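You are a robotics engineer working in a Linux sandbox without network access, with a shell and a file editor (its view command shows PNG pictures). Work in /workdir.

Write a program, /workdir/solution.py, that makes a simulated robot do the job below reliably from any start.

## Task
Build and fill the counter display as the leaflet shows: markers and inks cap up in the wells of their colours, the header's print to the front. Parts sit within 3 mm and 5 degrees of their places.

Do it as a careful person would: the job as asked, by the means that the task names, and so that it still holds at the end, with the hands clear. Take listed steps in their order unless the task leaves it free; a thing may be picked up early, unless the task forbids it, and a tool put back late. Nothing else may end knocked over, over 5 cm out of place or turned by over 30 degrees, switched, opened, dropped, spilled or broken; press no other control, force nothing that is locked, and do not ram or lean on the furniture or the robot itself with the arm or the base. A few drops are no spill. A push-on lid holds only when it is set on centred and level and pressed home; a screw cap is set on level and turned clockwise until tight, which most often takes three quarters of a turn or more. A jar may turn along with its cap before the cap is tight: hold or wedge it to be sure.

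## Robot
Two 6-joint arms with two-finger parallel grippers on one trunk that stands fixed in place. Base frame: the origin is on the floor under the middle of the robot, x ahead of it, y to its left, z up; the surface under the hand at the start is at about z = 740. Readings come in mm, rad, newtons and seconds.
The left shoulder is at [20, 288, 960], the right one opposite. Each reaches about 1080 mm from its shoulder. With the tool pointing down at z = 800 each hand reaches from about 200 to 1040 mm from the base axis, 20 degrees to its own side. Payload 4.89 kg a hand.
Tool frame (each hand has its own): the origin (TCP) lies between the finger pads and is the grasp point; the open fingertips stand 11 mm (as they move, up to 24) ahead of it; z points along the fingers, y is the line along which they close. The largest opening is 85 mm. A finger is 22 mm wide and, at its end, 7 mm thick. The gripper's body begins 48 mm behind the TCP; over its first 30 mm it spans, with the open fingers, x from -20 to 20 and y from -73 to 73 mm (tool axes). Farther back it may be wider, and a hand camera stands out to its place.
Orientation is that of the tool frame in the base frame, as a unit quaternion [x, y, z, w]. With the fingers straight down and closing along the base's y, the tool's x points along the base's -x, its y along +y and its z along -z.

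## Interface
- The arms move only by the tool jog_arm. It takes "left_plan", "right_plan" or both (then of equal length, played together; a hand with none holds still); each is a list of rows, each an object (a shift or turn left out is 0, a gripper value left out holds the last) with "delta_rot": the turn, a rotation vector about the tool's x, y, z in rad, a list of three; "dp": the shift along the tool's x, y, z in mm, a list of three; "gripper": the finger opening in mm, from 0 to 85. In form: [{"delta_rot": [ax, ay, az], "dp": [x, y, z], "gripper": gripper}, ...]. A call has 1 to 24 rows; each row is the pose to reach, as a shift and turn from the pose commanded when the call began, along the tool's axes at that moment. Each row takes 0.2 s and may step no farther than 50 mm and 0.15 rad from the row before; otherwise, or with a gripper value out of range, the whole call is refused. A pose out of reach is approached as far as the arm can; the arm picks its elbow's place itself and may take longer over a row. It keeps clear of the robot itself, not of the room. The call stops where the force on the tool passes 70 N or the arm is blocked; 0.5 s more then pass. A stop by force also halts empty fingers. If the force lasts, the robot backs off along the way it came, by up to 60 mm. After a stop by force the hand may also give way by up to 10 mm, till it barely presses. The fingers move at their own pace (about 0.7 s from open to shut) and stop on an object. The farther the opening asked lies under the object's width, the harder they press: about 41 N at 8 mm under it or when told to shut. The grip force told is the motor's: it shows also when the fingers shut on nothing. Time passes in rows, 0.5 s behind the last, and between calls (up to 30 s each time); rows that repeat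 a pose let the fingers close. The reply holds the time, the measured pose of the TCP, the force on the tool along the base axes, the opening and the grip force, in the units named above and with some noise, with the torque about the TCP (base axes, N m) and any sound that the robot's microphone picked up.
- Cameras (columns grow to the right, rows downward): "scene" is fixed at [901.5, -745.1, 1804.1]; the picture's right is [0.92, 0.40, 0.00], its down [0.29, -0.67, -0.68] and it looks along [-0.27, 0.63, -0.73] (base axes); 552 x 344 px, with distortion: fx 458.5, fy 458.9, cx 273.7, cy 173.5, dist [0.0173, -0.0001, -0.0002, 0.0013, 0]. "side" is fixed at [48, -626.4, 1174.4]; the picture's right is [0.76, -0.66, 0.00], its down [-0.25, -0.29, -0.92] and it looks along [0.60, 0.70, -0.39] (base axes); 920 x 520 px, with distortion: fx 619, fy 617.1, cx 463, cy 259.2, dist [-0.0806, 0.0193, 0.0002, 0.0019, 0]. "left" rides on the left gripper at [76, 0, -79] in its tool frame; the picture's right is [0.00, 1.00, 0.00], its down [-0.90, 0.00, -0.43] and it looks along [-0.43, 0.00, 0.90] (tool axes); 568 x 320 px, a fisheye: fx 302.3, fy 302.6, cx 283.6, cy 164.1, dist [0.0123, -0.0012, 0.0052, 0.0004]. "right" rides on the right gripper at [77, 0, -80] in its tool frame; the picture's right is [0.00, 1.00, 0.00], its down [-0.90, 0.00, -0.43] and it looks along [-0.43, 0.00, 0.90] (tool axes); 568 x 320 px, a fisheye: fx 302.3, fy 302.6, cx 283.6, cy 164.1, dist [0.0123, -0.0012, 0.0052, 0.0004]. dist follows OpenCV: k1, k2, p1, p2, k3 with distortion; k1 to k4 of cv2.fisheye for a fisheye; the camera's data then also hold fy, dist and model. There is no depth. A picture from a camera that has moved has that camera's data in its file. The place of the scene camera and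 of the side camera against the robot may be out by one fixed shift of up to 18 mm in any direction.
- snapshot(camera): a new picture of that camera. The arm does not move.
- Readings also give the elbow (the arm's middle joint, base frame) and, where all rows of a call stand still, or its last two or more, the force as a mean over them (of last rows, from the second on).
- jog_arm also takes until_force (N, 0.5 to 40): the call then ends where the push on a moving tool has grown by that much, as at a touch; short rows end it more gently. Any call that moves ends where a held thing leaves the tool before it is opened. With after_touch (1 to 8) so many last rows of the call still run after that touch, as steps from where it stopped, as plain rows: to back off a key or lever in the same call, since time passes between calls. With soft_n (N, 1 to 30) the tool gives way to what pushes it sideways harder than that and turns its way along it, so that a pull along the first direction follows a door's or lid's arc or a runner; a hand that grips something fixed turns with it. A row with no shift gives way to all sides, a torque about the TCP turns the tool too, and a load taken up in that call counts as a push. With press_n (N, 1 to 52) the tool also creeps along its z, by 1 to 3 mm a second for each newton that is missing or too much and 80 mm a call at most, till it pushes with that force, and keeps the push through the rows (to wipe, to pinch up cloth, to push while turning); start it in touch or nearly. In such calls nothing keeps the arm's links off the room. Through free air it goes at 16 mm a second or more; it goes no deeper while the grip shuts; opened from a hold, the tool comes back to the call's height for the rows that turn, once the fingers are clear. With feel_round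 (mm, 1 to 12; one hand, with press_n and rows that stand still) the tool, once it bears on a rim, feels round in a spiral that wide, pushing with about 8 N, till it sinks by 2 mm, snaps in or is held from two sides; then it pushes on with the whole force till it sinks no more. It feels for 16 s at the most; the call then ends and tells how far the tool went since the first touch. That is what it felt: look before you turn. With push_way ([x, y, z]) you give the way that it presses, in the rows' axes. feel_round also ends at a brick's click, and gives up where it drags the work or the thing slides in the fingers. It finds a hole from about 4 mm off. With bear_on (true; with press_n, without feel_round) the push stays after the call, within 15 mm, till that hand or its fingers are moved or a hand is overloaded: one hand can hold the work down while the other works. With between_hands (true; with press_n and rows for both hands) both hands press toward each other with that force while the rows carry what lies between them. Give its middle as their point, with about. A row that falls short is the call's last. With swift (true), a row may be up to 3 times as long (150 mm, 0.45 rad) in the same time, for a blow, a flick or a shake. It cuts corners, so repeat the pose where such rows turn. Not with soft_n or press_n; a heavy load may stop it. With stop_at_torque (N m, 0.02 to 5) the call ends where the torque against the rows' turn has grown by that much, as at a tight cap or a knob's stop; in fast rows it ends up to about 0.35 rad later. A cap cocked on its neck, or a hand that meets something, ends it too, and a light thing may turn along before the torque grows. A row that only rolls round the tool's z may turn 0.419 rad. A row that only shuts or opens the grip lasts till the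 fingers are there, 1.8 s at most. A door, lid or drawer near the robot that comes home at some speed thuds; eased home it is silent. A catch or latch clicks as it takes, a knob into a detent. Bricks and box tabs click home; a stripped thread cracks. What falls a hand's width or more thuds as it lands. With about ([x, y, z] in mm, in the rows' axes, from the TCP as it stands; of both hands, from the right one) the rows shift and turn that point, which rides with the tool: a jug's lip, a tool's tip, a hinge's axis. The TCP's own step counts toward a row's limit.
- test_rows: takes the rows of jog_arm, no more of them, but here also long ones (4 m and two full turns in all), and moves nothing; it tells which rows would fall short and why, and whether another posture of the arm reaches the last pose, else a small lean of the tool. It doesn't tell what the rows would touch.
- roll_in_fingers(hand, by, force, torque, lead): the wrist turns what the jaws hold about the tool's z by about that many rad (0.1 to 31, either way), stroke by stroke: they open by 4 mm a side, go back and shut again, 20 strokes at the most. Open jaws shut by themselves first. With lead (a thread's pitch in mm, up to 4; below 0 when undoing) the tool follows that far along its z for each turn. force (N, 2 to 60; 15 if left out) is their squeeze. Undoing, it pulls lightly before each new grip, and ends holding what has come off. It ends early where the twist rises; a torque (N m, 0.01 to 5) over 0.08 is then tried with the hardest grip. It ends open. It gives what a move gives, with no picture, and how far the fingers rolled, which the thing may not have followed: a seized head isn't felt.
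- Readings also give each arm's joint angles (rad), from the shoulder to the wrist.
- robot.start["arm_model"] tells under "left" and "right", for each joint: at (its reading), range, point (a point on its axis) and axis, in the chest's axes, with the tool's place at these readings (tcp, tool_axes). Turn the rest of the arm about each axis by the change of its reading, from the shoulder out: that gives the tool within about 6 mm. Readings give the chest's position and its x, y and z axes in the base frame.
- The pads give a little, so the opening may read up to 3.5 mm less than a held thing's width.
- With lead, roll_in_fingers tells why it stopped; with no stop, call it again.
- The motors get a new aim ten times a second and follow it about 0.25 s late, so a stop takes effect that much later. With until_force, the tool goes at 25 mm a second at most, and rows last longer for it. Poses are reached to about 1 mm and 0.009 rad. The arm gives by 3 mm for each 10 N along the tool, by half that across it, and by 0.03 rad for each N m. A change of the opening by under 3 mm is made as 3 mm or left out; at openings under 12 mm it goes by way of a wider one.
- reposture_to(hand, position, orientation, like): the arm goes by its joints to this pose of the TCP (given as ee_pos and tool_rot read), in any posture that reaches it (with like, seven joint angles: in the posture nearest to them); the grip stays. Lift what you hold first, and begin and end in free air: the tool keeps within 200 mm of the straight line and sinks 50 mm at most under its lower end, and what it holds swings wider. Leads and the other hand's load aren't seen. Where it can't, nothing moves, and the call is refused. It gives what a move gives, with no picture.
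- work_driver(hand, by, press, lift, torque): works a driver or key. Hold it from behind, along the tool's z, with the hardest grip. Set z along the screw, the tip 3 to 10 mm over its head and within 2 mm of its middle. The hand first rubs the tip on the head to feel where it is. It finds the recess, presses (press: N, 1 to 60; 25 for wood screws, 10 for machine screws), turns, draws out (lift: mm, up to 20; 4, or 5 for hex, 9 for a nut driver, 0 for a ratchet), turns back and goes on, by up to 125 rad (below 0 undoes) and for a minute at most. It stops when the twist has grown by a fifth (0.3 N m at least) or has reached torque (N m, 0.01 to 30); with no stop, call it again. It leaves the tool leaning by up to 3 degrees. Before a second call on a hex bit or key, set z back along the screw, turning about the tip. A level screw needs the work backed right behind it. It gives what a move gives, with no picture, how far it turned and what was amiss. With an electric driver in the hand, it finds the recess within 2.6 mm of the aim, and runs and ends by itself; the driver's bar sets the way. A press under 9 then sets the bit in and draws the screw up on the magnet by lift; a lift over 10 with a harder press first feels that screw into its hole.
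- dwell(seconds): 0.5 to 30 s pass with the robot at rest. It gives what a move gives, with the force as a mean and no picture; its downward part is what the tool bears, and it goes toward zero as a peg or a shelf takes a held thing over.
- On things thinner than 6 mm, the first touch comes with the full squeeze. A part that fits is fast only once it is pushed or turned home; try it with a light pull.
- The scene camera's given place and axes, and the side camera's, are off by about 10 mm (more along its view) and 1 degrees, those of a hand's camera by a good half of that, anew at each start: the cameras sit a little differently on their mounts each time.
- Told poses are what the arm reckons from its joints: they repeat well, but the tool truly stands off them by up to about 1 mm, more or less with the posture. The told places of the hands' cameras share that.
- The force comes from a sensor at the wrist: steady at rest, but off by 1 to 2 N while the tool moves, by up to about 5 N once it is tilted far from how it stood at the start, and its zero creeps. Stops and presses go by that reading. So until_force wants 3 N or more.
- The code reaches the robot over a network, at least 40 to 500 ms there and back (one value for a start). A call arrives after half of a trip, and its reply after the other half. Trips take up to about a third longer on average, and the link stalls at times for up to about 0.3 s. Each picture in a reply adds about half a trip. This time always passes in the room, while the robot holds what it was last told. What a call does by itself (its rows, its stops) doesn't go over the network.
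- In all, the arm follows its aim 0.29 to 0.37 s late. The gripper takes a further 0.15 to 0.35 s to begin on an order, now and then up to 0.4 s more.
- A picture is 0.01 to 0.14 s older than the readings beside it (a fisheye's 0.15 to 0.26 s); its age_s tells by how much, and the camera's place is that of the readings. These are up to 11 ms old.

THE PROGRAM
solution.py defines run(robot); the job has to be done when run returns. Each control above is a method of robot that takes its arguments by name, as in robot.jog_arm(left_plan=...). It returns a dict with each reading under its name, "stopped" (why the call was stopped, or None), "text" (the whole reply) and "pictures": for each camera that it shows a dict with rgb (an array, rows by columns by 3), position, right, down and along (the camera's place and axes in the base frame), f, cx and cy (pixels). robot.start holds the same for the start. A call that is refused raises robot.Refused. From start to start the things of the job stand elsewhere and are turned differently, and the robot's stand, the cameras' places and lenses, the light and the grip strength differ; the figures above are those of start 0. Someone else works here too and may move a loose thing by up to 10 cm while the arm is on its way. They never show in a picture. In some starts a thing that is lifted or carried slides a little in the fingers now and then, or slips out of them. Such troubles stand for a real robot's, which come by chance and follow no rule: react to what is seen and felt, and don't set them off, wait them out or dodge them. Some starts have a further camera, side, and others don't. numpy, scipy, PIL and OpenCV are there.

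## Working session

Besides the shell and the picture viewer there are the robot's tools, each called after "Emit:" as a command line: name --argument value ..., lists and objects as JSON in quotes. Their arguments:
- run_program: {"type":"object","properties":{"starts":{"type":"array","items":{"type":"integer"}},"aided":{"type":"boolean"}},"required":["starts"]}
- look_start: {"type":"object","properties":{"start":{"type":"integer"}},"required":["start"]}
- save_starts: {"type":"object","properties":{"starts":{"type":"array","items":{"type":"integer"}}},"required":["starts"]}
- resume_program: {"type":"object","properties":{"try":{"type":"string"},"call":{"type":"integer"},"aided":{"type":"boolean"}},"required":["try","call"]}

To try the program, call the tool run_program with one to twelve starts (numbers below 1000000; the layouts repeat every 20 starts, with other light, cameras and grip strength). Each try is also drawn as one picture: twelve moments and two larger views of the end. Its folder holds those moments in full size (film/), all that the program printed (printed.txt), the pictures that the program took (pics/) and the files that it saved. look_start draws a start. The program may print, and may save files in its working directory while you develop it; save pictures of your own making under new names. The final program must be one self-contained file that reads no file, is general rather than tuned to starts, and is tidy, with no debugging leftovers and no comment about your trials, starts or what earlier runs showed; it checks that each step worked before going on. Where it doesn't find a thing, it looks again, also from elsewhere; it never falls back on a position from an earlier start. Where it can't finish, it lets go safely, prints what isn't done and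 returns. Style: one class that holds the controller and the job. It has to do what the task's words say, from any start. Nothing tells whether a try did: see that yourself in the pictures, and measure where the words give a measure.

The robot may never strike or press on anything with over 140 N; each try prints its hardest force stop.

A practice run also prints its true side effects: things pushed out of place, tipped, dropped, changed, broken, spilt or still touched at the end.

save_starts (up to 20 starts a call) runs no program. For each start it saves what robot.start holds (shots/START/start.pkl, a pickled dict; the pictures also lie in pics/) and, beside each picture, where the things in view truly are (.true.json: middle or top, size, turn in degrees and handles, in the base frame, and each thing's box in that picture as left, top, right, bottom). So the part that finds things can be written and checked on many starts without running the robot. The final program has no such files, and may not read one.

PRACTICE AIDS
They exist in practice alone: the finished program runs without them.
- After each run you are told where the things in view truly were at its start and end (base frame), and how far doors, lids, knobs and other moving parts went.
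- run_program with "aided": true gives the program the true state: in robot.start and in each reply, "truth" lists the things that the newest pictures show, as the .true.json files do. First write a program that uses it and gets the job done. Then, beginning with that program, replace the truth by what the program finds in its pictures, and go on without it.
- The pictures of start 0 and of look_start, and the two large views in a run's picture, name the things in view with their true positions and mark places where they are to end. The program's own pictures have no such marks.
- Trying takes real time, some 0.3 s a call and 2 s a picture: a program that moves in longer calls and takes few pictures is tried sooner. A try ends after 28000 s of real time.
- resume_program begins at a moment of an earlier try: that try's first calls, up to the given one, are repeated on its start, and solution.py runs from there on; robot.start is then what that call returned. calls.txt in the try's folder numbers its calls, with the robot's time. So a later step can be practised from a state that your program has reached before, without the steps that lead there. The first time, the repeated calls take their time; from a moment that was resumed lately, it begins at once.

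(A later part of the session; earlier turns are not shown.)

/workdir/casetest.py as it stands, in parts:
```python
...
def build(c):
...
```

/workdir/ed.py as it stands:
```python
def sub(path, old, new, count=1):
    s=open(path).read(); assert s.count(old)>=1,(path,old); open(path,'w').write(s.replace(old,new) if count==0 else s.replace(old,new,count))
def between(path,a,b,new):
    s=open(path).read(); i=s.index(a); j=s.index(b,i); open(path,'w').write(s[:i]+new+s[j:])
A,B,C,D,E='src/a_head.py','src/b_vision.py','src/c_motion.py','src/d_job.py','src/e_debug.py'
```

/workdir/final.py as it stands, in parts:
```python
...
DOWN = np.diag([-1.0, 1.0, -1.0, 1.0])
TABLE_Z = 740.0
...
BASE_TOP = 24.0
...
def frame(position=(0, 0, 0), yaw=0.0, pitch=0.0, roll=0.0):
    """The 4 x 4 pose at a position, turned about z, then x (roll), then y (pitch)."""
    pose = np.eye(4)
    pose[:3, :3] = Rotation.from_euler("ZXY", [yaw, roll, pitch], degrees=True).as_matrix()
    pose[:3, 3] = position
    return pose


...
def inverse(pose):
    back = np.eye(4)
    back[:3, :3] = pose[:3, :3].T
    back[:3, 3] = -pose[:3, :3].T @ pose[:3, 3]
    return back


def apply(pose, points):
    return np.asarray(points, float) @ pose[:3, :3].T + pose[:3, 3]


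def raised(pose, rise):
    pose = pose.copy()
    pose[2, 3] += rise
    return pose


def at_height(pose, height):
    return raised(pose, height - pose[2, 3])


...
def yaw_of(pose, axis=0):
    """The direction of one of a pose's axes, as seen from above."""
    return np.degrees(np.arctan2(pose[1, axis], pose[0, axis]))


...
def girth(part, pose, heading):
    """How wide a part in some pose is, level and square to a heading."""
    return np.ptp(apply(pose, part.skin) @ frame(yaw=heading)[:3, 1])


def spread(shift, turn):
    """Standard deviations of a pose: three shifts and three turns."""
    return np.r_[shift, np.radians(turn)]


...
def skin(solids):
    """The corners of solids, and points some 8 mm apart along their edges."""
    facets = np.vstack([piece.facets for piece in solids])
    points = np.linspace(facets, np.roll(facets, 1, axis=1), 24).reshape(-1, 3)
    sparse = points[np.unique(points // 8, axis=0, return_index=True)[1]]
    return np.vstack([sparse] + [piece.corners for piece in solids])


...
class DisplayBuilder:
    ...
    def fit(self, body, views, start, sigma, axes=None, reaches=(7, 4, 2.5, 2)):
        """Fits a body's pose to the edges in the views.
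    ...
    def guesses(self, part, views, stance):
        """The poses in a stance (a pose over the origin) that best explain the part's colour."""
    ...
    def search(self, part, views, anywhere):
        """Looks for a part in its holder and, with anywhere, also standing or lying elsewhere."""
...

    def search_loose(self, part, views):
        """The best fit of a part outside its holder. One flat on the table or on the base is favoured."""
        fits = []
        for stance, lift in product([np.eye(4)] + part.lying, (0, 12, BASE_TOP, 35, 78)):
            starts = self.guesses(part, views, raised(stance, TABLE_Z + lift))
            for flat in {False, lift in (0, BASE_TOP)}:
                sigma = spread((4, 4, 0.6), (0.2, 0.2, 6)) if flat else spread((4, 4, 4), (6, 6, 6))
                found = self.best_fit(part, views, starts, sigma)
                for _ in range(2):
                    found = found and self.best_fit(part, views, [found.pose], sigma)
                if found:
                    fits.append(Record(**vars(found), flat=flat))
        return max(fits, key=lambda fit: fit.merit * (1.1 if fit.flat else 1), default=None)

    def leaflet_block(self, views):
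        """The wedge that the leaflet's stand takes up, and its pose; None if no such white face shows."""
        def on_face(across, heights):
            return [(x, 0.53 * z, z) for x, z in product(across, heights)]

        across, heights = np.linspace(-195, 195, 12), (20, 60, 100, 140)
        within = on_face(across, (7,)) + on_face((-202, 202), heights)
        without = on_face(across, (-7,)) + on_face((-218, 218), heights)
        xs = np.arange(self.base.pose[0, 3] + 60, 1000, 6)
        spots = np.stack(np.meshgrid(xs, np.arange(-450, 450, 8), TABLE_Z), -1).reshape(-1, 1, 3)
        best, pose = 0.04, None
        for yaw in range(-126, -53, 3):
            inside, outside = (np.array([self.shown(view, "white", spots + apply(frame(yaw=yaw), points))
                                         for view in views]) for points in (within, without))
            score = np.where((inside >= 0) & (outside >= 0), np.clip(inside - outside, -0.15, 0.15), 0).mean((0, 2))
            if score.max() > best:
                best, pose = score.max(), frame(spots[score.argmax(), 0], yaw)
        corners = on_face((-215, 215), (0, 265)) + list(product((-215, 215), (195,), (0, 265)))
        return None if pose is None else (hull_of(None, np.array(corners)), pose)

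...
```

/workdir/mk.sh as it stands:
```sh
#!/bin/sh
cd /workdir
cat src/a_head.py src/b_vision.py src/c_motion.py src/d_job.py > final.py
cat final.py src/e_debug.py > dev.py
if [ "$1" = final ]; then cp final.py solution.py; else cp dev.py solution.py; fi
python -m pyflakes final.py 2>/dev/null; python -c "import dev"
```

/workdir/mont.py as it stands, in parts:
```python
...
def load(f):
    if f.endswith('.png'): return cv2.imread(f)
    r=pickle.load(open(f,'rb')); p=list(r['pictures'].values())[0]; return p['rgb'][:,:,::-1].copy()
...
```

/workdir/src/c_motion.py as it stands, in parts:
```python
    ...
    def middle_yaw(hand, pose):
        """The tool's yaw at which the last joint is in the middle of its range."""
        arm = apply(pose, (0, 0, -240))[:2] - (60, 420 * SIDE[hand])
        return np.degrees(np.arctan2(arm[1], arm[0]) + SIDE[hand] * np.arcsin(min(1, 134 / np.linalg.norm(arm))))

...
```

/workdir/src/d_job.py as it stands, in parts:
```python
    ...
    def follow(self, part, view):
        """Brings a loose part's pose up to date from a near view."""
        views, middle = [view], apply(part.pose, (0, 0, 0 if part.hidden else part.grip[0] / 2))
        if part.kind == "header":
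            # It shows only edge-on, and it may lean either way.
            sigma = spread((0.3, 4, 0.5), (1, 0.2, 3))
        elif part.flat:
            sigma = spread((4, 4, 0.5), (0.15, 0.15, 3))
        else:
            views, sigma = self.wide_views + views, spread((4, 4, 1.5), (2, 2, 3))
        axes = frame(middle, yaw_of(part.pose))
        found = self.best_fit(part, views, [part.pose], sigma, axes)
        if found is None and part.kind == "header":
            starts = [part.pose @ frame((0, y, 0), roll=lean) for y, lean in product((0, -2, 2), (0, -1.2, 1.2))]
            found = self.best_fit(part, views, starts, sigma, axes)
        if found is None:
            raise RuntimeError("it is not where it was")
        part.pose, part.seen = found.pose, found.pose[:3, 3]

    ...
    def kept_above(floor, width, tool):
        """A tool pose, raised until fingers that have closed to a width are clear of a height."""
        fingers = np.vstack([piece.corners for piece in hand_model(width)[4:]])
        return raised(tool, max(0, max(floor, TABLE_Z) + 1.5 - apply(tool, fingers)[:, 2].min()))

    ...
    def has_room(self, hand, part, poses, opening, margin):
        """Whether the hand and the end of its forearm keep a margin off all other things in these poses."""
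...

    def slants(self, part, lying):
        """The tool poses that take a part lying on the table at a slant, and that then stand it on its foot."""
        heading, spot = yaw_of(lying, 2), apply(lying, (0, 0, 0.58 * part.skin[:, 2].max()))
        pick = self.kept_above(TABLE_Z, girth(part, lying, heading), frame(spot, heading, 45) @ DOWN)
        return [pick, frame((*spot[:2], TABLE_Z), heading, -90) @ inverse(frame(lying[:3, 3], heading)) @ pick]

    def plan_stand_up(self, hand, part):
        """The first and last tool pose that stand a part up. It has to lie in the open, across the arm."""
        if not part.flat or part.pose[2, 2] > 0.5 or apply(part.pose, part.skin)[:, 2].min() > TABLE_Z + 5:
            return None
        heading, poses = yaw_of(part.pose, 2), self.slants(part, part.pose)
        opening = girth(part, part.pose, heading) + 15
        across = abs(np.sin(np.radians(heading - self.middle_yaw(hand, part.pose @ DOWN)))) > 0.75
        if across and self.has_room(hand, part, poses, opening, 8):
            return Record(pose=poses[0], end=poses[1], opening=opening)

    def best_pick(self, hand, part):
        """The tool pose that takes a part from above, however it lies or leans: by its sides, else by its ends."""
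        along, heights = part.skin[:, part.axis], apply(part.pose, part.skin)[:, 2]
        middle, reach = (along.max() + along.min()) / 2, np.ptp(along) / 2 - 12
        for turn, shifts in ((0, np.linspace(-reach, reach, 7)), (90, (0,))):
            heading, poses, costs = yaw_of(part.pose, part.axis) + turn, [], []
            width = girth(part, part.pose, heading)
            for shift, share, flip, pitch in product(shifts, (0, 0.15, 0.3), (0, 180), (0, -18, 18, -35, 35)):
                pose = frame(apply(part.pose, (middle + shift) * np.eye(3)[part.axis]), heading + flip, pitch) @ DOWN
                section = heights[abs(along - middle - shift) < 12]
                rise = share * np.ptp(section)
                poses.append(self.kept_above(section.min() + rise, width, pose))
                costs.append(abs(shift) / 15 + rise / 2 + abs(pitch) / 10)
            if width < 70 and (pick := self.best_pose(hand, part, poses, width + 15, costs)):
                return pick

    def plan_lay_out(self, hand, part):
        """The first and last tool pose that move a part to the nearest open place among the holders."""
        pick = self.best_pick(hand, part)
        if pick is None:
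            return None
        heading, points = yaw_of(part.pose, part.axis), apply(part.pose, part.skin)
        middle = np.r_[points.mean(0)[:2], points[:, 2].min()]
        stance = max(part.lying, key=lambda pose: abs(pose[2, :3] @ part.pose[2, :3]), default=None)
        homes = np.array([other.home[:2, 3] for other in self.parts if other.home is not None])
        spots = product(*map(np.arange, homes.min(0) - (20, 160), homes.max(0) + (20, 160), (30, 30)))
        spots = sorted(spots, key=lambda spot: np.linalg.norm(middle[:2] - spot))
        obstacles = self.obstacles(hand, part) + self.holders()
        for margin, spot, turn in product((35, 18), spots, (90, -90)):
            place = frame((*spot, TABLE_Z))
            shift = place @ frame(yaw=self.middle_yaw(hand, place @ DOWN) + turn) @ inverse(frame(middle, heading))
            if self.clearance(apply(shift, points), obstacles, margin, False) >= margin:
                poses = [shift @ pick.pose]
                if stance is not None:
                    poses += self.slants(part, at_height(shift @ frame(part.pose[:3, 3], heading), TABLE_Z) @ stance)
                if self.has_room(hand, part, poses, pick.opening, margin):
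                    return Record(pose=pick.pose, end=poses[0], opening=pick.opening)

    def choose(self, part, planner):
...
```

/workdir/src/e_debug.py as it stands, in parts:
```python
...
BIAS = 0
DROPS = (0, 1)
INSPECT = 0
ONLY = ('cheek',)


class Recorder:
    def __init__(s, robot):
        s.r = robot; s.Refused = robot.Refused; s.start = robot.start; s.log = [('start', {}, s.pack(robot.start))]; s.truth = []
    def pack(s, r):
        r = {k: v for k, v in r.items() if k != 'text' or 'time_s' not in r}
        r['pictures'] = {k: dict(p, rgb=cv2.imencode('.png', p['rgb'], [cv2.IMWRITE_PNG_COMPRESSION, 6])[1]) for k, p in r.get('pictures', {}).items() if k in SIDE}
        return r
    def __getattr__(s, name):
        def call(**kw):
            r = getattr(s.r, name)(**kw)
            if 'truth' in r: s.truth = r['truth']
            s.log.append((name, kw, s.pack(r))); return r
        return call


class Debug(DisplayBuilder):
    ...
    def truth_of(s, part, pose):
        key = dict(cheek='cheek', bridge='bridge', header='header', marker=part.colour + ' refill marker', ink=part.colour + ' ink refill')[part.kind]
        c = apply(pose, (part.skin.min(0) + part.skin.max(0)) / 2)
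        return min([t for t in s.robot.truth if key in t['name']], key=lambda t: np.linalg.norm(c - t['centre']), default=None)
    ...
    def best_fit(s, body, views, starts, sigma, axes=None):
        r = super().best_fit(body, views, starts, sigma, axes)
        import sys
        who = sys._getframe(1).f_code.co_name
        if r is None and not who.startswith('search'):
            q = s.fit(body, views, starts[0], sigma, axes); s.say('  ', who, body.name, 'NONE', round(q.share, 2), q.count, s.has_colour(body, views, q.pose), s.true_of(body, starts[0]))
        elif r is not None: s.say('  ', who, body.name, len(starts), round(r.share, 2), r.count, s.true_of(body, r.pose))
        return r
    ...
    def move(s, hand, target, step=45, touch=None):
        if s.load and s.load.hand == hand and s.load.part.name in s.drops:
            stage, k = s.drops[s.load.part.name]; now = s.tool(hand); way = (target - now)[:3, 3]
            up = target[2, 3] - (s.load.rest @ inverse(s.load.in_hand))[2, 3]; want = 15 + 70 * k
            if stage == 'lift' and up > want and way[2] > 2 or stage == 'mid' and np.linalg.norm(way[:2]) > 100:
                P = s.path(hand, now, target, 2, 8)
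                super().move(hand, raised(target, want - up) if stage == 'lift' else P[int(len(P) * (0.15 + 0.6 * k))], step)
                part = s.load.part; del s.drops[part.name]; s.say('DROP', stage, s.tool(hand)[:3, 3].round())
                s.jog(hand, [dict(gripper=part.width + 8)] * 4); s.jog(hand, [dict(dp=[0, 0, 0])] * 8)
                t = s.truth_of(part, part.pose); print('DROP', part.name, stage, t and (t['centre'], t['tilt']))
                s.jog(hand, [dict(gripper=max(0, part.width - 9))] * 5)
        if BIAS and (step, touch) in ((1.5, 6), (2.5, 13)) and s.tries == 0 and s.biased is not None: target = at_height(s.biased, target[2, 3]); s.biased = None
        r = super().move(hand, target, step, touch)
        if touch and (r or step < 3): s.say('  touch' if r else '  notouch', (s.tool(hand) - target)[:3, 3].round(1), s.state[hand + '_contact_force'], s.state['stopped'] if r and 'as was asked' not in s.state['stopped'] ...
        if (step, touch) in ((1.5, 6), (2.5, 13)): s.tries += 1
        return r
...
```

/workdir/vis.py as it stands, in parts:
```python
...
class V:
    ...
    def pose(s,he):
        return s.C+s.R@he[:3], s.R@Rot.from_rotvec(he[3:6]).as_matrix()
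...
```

View /workdir/m.png

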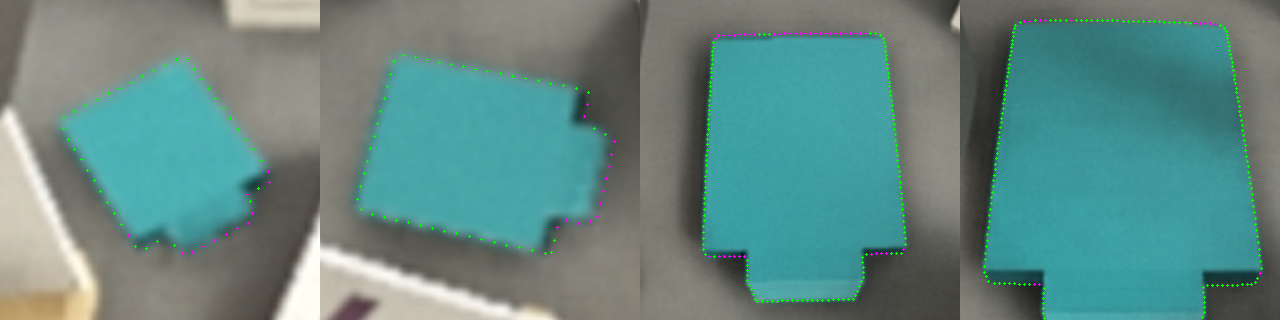

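```bash
cd /workdir && for r in 1031 1032 1033 1034 1035 1036 1037 1038; do echo 025_start$r; done | xargs -P2 -n1 python mkcases.py 2>&1 | grep -v "replay ends" ; python - <<'E'
from ed import *
between(B,'    def search_loose','    def leaflet_block','''    def search_loose(self, part, views):
        """The best fit of a part outside its holder.

        One flat on the table or on the base is favoured. One barely off the table is doubted, as nothing is so low.
        """
        fits = []
        for stance, lift in product([np.eye(4)] + part.lying, (0, 12, BASE_TOP, 35, 78)):
            starts = self.guesses(part, views, raised(stance, TABLE_Z + lift))
            on_table = np.sort(apply(stance, part.skin)[:, 2]) + TABLE_Z
            for flat in {False, lift in (0, BASE_TOP)}:
                sigma = spread((4, 4, 0.6), (0.2, 0.2, 6)) if flat else spread((4, 4, 4), (6, 6, 6))
                found = self.best_fit(part, views, starts, sigma)
                for _ in range(2):
                    found = found and self.best_fit(part, views, [found.pose], sigma)
                if found:
                    propped = (np.sort(apply(found.pose, part.skin)[:, 2]) - on_table).max() > 9
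                    fits.append(Record(**vars(found), flat=flat, trust=1.1 if flat else 1 if propped else 0.7))
        return max(fits, key=lambda fit: fit.merit * fit.trust, default=None)

''')
between(D,'    def slants','    def best_pick','''    def slants(self, part, lying):
        """Pairs of tool poses: one takes a part lying on the table at a slant, the other then stands it on its foot."""
        heading, spot = yaw_of(lying, 2), apply(lying, (0, 0, 0.58 * part.skin[:, 2].max()))
        pick = self.kept_above(TABLE_Z, girth(part, lying, heading), frame(spot, heading, 45) @ DOWN)
        hold = inverse(frame(lying[:3, 3], heading)) @ pick
        return [[pick, frame((*spot[:2], TABLE_Z), heading + turn, -90) @ hold] for turn in (0, 180)]

    def plan_stand_up(self, hand, part):
        """The first and last tool pose that stand a part up. It has to lie in the open, across the arm."""
        if not part.flat or part.pose[2, 2] > 0.5 or apply(part.pose, part.skin)[:, 2].min() > TABLE_Z + 5:
            return None
        heading = yaw_of(part.pose, 2)
        opening = girth(part, part.pose, heading) + 15
        across = abs(np.sin(np.radians(heading - self.middle_yaw(hand, part.pose @ DOWN)))) > 0.75
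        for poses in self.slants(part, part.pose):
            if across and self.has_room(hand, part, poses, opening, 8):
                return Record(pose=poses[0], end=poses[1], opening=opening)

''')
sub(D,'''                poses = [shift @ pick.pose]
                if stance is not None:
                    poses += self.slants(part, at_height(shift @ frame(part.pose[:3, 3], heading), TABLE_Z) @ stance)
                if self.has_room(hand, part, poses, pick.opening, margin):
                    return Record(pose=pick.pose, end=poses[0], opening=pick.opening)
''','''                end, laid = shift @ pick.pose, at_height(shift @ frame(part.pose[:3, 3], heading), TABLE_Z)
                sequels = self.slants(part, laid @ stance) if part.lying else [[]]
                if any(self.has_room(hand, part, [end] + poses, pick.opening, margin) for poses in sequels):
                    return Record(pose=pick.pose, end=end, opening=pick.opening)
''')
E
./mk.sh && (timeout 420 python casetest.py 025_)
```

```text
025_start1031 [('first cheek', 2), ('second cheek', 2)]
025_start1032 [('first cheek', 4), ('second cheek', 4)]
025_start1033 [('first cheek', 2), ('second cheek', 4)]
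025_start1034 [('first cheek', 2), ('second cheek', 2)]
025_start1036 [('first cheek', 2), ('second cheek', 4)]
025_start1035 [('first cheek', 2), ('second cheek', 2)]
025_start1038 [('first cheek', 4), ('second cheek', 4)]
025_start1037 [('first cheek', 2), ('second cheek', 2)]
025 1031 first cheek: ok L v2  18s
025 1031 second cheek: ok L v2  24s
025 1032 first cheek: BAD L v2 err [-2. -1.  2.] tilt 101/106 at [520.0, 343.0, 754.0] 20s
025 1032 second cheek: ok L v2  21s
025 1033 first cheek: ok S v2  15s
025 1033 second cheek: ok L v2  24s
025 1034 first cheek: ok L v2  13s
025 1034 second cheek: ok L v2  24s
025 1035 first cheek: ok L v2  17s
025 1035 second cheek: BAD L v2 err [-3.  2. -0.] tilt 90/90 at [650.0, -22.0, 743.0] 28s
025 1036 first cheek: ok L v2  22s
025 1036 second cheek: ok S v2  19s
025 1037 first cheek: BAD L v2 err [-0. -1.  3.] tilt 90/90 at [706.0, 177.0, 743.0] 22s
025 1037 second cheek: BAD L v2 err [-2.  1.  3.] tilt 104/106 at [564.0, 231.0, 756.0] 18s
025 1038 first cheek: ok L v2  21s
025 1038 second cheek: ok NOPLAN v2  24s
```

```bash
cd /workdir && python - <<'E'
from ed import *
sub(B,"sigma = spread((4, 4, 0.6), (0.2, 0.2, 6)) if flat","sigma = spread((4, 4, 0.2), (0.2, 0.2, 6)) if flat")
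sub(D,"            sigma = spread((4, 4, 0.5), (0.15, 0.15, 3))","            sigma = spread((4, 4, 0.5 if part.hidden else 0.15), (0.15, 0.15, 3))")
E
./mk.sh && (timeout 570 python casetest.py 025_start103{5,7} 023_ | awk '{$1=$1};1' | tr '\n' ';')
```

```text
023 1004 first cheek: ok L v2 20s;023 1004 blue marker: BAD L v2 err [-1. 0. -3.] tilt 95/97 at [298.0, -337.0, 757.0] 11s;023 1004 green marker: ok G v2 9s;023 1004 black ink: ok L v2 21s;023 1012 bridge: ok G v2 11s;023 1012 green marker: ok G v2 6s;023 1012 purple marker: ok L v2 10s;023 1013 second cheek: ok L v2 21s;023 1013 blue marker: ok G v2 9s;023 1013 purple marker: ok G v2 9s;023 1013 black ink: BAD L v2 err [1. 5. 0.] tilt 90/90 at [464.0, -116.0, 755.0] 21s;023 1014 second cheek: BAD NOPLAN v2 err [-3. -1. 2.] tilt 90/90 at [602.0, 282.0, 787.0] 20s;023 1014 blue marker: ok L v2 12s;023 1014 blue ink: ok L v2 11s;023 1015 bridge: MISSED [([466.0, 259.0, 754.0], 28)];023 1015 green marker: ok G v2 9s;023 1015 purple marker: ok G v2 8s;023 1016 bridge: BAD L v2 err [-1. -3. -1.] tilt 14/172 at [426.0, 244.0, 761.0] 13s;023 1016 black marker: ok G v2 17s;023 1016 orange marker: ok L v2 14s;023 1016 red ink: BAD L v2 err [-1. -0. -3.] tilt 90/83 at [332.0, -401.0, 758.0] 11s;025 1035 first cheek: ok L v2 17s;025 1035 second cheek: BAD L v2 err [-3. 2. 0.] tilt 90/90 at [650.0, -22.0, 743.0] 25s;025 1037 first cheek: BAD L v2 err [-0. -1. 3.] tilt 90/90 at [706.0, 177.0, 743.0] 20s;025 1037 second cheek: BAD L v2 err [-2. 1. 3.] tilt 104/106 at [564.0, 231.0, 756.0] 16s;
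```

```bash
cd /workdir && cat > t3.py <<'E'
from casetest import *
run,name=sys.argv[1:3]
c=[c for c in pickle.load(open(f'runs/{run}/cases.pkl','rb')) if c['name']==name][0]
d,p,V=build(c)
for k in range(2,len(V)+1):
    r=d.search(p,V[:k][-3:],True); print(k,r,p.flat)
    print('\n'.join(l.split(name)[1] for l in d.lines)); d.lines=[]
    if r: break
E
(python t3.py 023_start1015 bridge > o1.txt &  python t3.py 025_start1037 "first cheek" > o2.txt; wait); cat o1.txt o2.txt; grep -A14 "DROP" runs/023_start1015/trace.txt | head -16 | cut -c1-120
```

```text
2 False True

3 False True

4 False True

2 True False
 20 0.43 42 err [-27.1   1.2  36. ] tilt 0.0/90
 20 0.43 44 err [-19.9  10.   47.1] tilt 5.3/90
 1 0.46 46 err [-19.2   9.7  45.6] tilt 5.9/90
 1 0.43 44 err [-18.4   9.7  44.5] tilt 6.0/90
 20 0.42 50 err [-54.7  16.5 114.8] tilt 4.0/90
 25 0.82 93 err [ 1.8 -0.9 -0.7] tilt 90.2/90
 1 0.86 98 err [ 0.4 -1.2  1.3] tilt 89.2/90
 1 0.89 102 err [ 0.1 -1.2  1.9] tilt 89.2/90
 25 0.63 72 err [ 1.8 -2.  -0. ] tilt 90.0/90
 1 0.63 72 err [ 1.8 -2.  -0. ] tilt 90.0/90
 1 0.63 73 err [ 1.8 -1.9 -0. ] tilt 90.0/90
 25 0.86 98 err [-2.1 -0.7  5.5] tilt 92.0/90
 1 0.89 100 err [-0.9 -1.   3.6] tilt 91.3/90
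 1 0.9 103 err [-0.5 -1.   2.9] tilt 89.9/90
 25 0.57 68 err [-15.3  -1.5  24.4] tilt 89.6/90
 1 0.56 67 err [-15.5  -1.5  24.7] tilt 89.9/90
 1 0.56 67 err [-15.7  -1.4  25. ] tilt 90.0/90
 25 0.5 61 err [-14.3  -1.6  24. ] tilt 90.0/90
 1 0.5 61 err [-14.3  -1.4  24. ] tilt 90.0/90
 1 0.5 61 err [-14.3  -1.5  24. ] tilt 90.0/90
 25 0.55 67 err [-18.   -1.1  29.4] tilt 92.6/90
 1 0.54 67 err [-17.1  -1.2  27.8] tilt 91.9/90
 1 0.55 66 err [-16.6  -1.2  26.8] tilt 91.4/90
 25 0.44 47 err [-17.7  11.2  26.2] tilt 88.4/90
 1 0.46 49 err [-17.4  11.4  26.3] tilt 90.0/90
 1 0.56 62 err [-14.    9.   26.5] tilt 92.4/90
 25 0.48 49 err [-15.1  10.6  22. ] tilt 90.0/90
 1 0.47 48 err [-15.   10.6  22. ] tilt 90.0/90
 1 0.48 49 err [-15.   10.6  22. ] tilt 90.0/90
 25 0.46 50 err [-28.2   3.8  32.8] tilt 88.9/90
[149 242s] DROP mid [450. 262. 871.]
[152 249s] CLEAR
[203 452s]    search bridge 14 0.42 211 err [ 1.2 -0.7  4.9] tilt 0.0/28
[203 452s]    search_loose bridge 18 0.52 256 err [ -1.1  -0.1 -10.6] tilt 1.6/28
[203 452s]    search_loose bridge 1 0.52 255 err [ -1.1   0.5 -10.4] tilt 2.1/28
[203 452s]    search_loose bridge 1 0.51 251 err [ -1.1   0.6 -10.3] tilt 2.2/28
[203 452s]    search_loose bridge 18 0.54 265 err [ -1.   -0.2 -11. ] tilt 0.0/28
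[203 452s]    search_loose bridge 1 0.54 262 err [ -1.    0.4 -11. ] tilt 0.0/28
[203 452s]    search_loose bridge 1 0.53 260 err [ -1.    0.4 -11. ] tilt 0.0/28
[203 452s]    search_loose bridge 16 0.44 221 err [ 2.3 -0.7 -0.4] tilt 1.4/28
[203 452s]    search_loose bridge 1 0.43 216 err [ 2.4 -0.5 -0.6] tilt 2.6/28
[203 452s]    search_loose bridge 1 0.44 220 err [ 2.4 -0.5 -0.8] tilt 3.4/28
[207 452s]   grasp left [459. 215. 762. -98.   0.   0.] part [465. 259. 740.] [-0. -0.  1.] flat True
[211 472s]    follow bridge NONE 0.42 95 True err [ -1.    0.4 -11. ] tilt 0.0/28
[211 472s] CLEAR
--
```

```bash
cd /workdir && python - <<'E'
from ed import *
between(B,'    def search_loose','    def leaflet_block','''    def search_loose(self, part, views):
        """The best fit of a part outside its holder. One flat on the table or on the base is favoured."""
        fits = []
        for stance, lift in product([np.eye(4)] + part.lying, (0, 12, BASE_TOP, 35, 78)):
            starts = self.guesses(part, views, raised(stance, TABLE_Z + lift))
            for flat in {False, lift in (0, BASE_TOP)}:
                sigma = spread((4, 4, 0.2), (0.2, 0.2, 6)) if flat else spread((4, 4, 4), (6, 6, 6))
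                found = self.best_fit(part, views, starts, sigma)
                for _ in range(2):
                    found = found and self.best_fit(part, views, [found.pose], sigma)
                if found is None:
                    continue
                level = frame((*found.pose[:2, 3], TABLE_Z), yaw_of(found.pose @ inverse(stance))) @ stance
                heights = [np.sort(apply(pose, part.skin)[:, 2]) for pose in (found.pose, level)]
                # Nothing on the table is so low that it could prop a lying part up by just a few millimetres.
                if stance[2, part.axis] < 0.1 and abs(heights[0] - heights[1]).max() < 8:
                    found.pose, flat = level, True
                fits.append(Record(**vars(found), flat=flat))
        return max(fits, key=lambda fit: fit.merit * (1.1 if fit.flat else 1), default=None)

''')
E
./mk.sh && (timeout 575 python casetest.py 025_  023_start1004 023_start1013 023_start1016| awk '{$1="";print}' | sed 's/ v2//; s/ [0-9]*s$//' | tr '\n' ';')
```

```text
 1004 first cheek: ok L; 1004 blue marker: BAD S err [-1. 1. -8.] tilt 90/97 at [298.0, -337.0, 757.0]; 1004 green marker: ok G; 1004 black ink: ok L; 1013 second cheek: ok L; 1013 blue marker: ok G; 1013 purple marker: ok G; 1013 black ink: ok L; 1016 bridge: BAD L err [-1. -3. -1.] tilt 14/172 at [426.0, 244.0, 761.0]; 1016 black marker: ok G; 1016 orange marker: ok L; 1016 red ink: BAD L err [-1. 1. -3.] tilt 90/83 at [332.0, -401.0, 758.0]; 1031 first cheek: ok L; 1031 second cheek: ok L; 1032 first cheek: BAD L err [-2. -1. 2.] tilt 101/106 at [520.0, 343.0, 754.0]; 1032 second cheek: ok L; 1033 first cheek: ok S; 1033 second cheek: BAD L err [-3. -1. 0.] tilt 90/90 at [596.0, 494.0, 743.0]; 1034 first cheek: ok L; 1034 second cheek: ok L; 1035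 first cheek: ok L; 1035 second cheek: BAD L err [-3. 2. 0.] tilt 90/90 at [650.0, -22.0, 743.0]; 1036 first cheek: ok L; 1036 second cheek: BAD S err [ 2. -3. 0.] tilt 90/90 at [296.0, 17.0, 743.0]; 1037 first cheek: ok L; 1037 second cheek: BAD L err [-2. 1. 3.] tilt 104/106 at [564.0, 231.0, 756.0]; 1038 first cheek: ok L; 1038 second cheek: ok NOPLAN;
```

```bash
cd /workdir && python - <<'E'
from ed import *
sub(B,'''                if stance[2, part.axis] < 0.1 and abs(heights[0] - heights[1]).max() < 8:
                    found.pose, flat = level, True
                fits.append(Record(**vars(found), flat=flat))
        return max(fits, key=lambda fit: fit.merit * (1.1 if fit.flat else 1), default=None)
''','''                lies = stance[2, part.axis] < 0.1 and abs(heights[0] - heights[1]).max() < 8
                fits.append(Record(pose=level if lies else found.pose, flat=flat or lies,
                                   merit=found.merit, favour=1.1 if flat else 1))
        return max(fits, key=lambda fit: fit.merit * fit.favour, default=None)
''')
E
./mk.sh && (timeout 575 python casetest.py 023_start1004 025_start1037 017_ | awk '{$1="";print}' | sed 's/ v2//; s/ [0-9]*s$//' | tr '\n' ';')
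```

```text
 107 bridge: ok G; 107 black marker: ok L; 107 green marker: ok G; 107 black ink: MISSED [([631.0, -244.0, 755.0], 90)]; 116 bridge: ok L; 119 first cheek: ok NOPLAN; 122 second cheek: ok L; 129 bridge: ok G; 129 red marker: ok G; 129 purple marker: ok G; 129 black ink: ok L; 133 second cheek: BAD L err [ 3. -1. -4.] tilt 109/112 at [614.0, -129.0, 790.0]; 138 first cheek: ok L; 1004 first cheek: ok L; 1004 blue marker: BAD S err [-1. 1. -8.] tilt 90/97 at [298.0, -337.0, 757.0]; 1004 green marker: ok G; 1004 black ink: ok L; 1037 first cheek: ok L; 1037 second cheek: BAD L err [-2. 1. 3.] tilt 104/106 at [564.0, 231.0, 756.0];
```

```bash
cd /workdir && (python t3.py 017_start107 "black ink" > o1.txt &  python t3.py 023_start1004 "blue marker" > o2.txt; wait); head -30 o1.txt; sort -k2 -n -r o2.txt | head -6
```

```text
2 False True
 11 0.48 58 err [-0.1 -2.1 -1.3] tilt 89.1/90
 1 0.51 63 err [-0.9 -1.8 -0.6] tilt 89.9/90
 1 0.52 65 err [-1.3 -1.9 -0.3] tilt 90.7/90
 11 0.51 62 err [-1.1 -2.1 -0. ] tilt 90.0/90
 1 0.5 62 err [-1.3 -2.  -0. ] tilt 90.0/90
 1 0.52 64 err [-1.4 -1.8 -0. ] tilt 90.0/90
3 False True

4 False True

 25 0.6 113 err [-1.4  0.4 -2.3] tilt 94.5/97
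 1 0.59 109 err [-1.3  0.9 -5. ] tilt 92.9/97
 1 0.59 108 err [-1.4  1.  -5.7] tilt 91.9/97
 1 0.57 107 err [-1.3  0.4 -2.8] tilt 95.2/97
 1 0.57 106 err [-1.4  0.4 -3. ] tilt 95.1/97
 24 0.56 100 err [-1.4  1.3 -6.6] tilt 90.8/97
```

```bash
cd /workdir && python - <<'E'
from ed import *
sub(E,"DROPS = (0, 1)","DROPS = (0, 1, 9, 10, 11)")
sub(E,"ONLY = ('cheek',)","ONLY = ('cheek', 'ink')")
sub(E,'''

class Recorder:''','''
SAID = []


def print(*a):
    import builtins
    t = ' '.join(str(x) for x in a)
    if t not in SAID[-3:] and not (DROPS and ('slipped' in t and len(SAID) and SAID[-1].startswith('DROP') or t.startswith('Not done'))): builtins.print(t[:110])
    SAID.append(t)


class Recorder:''')
sub(E,"""t = s.truth_of(part, part.pose); print('DROP', part.name, stage, t and (t['centre'], t['tilt']))""","""print('DROP', part.name)""")
E
./mk.sh
```

```text
(no output)
```

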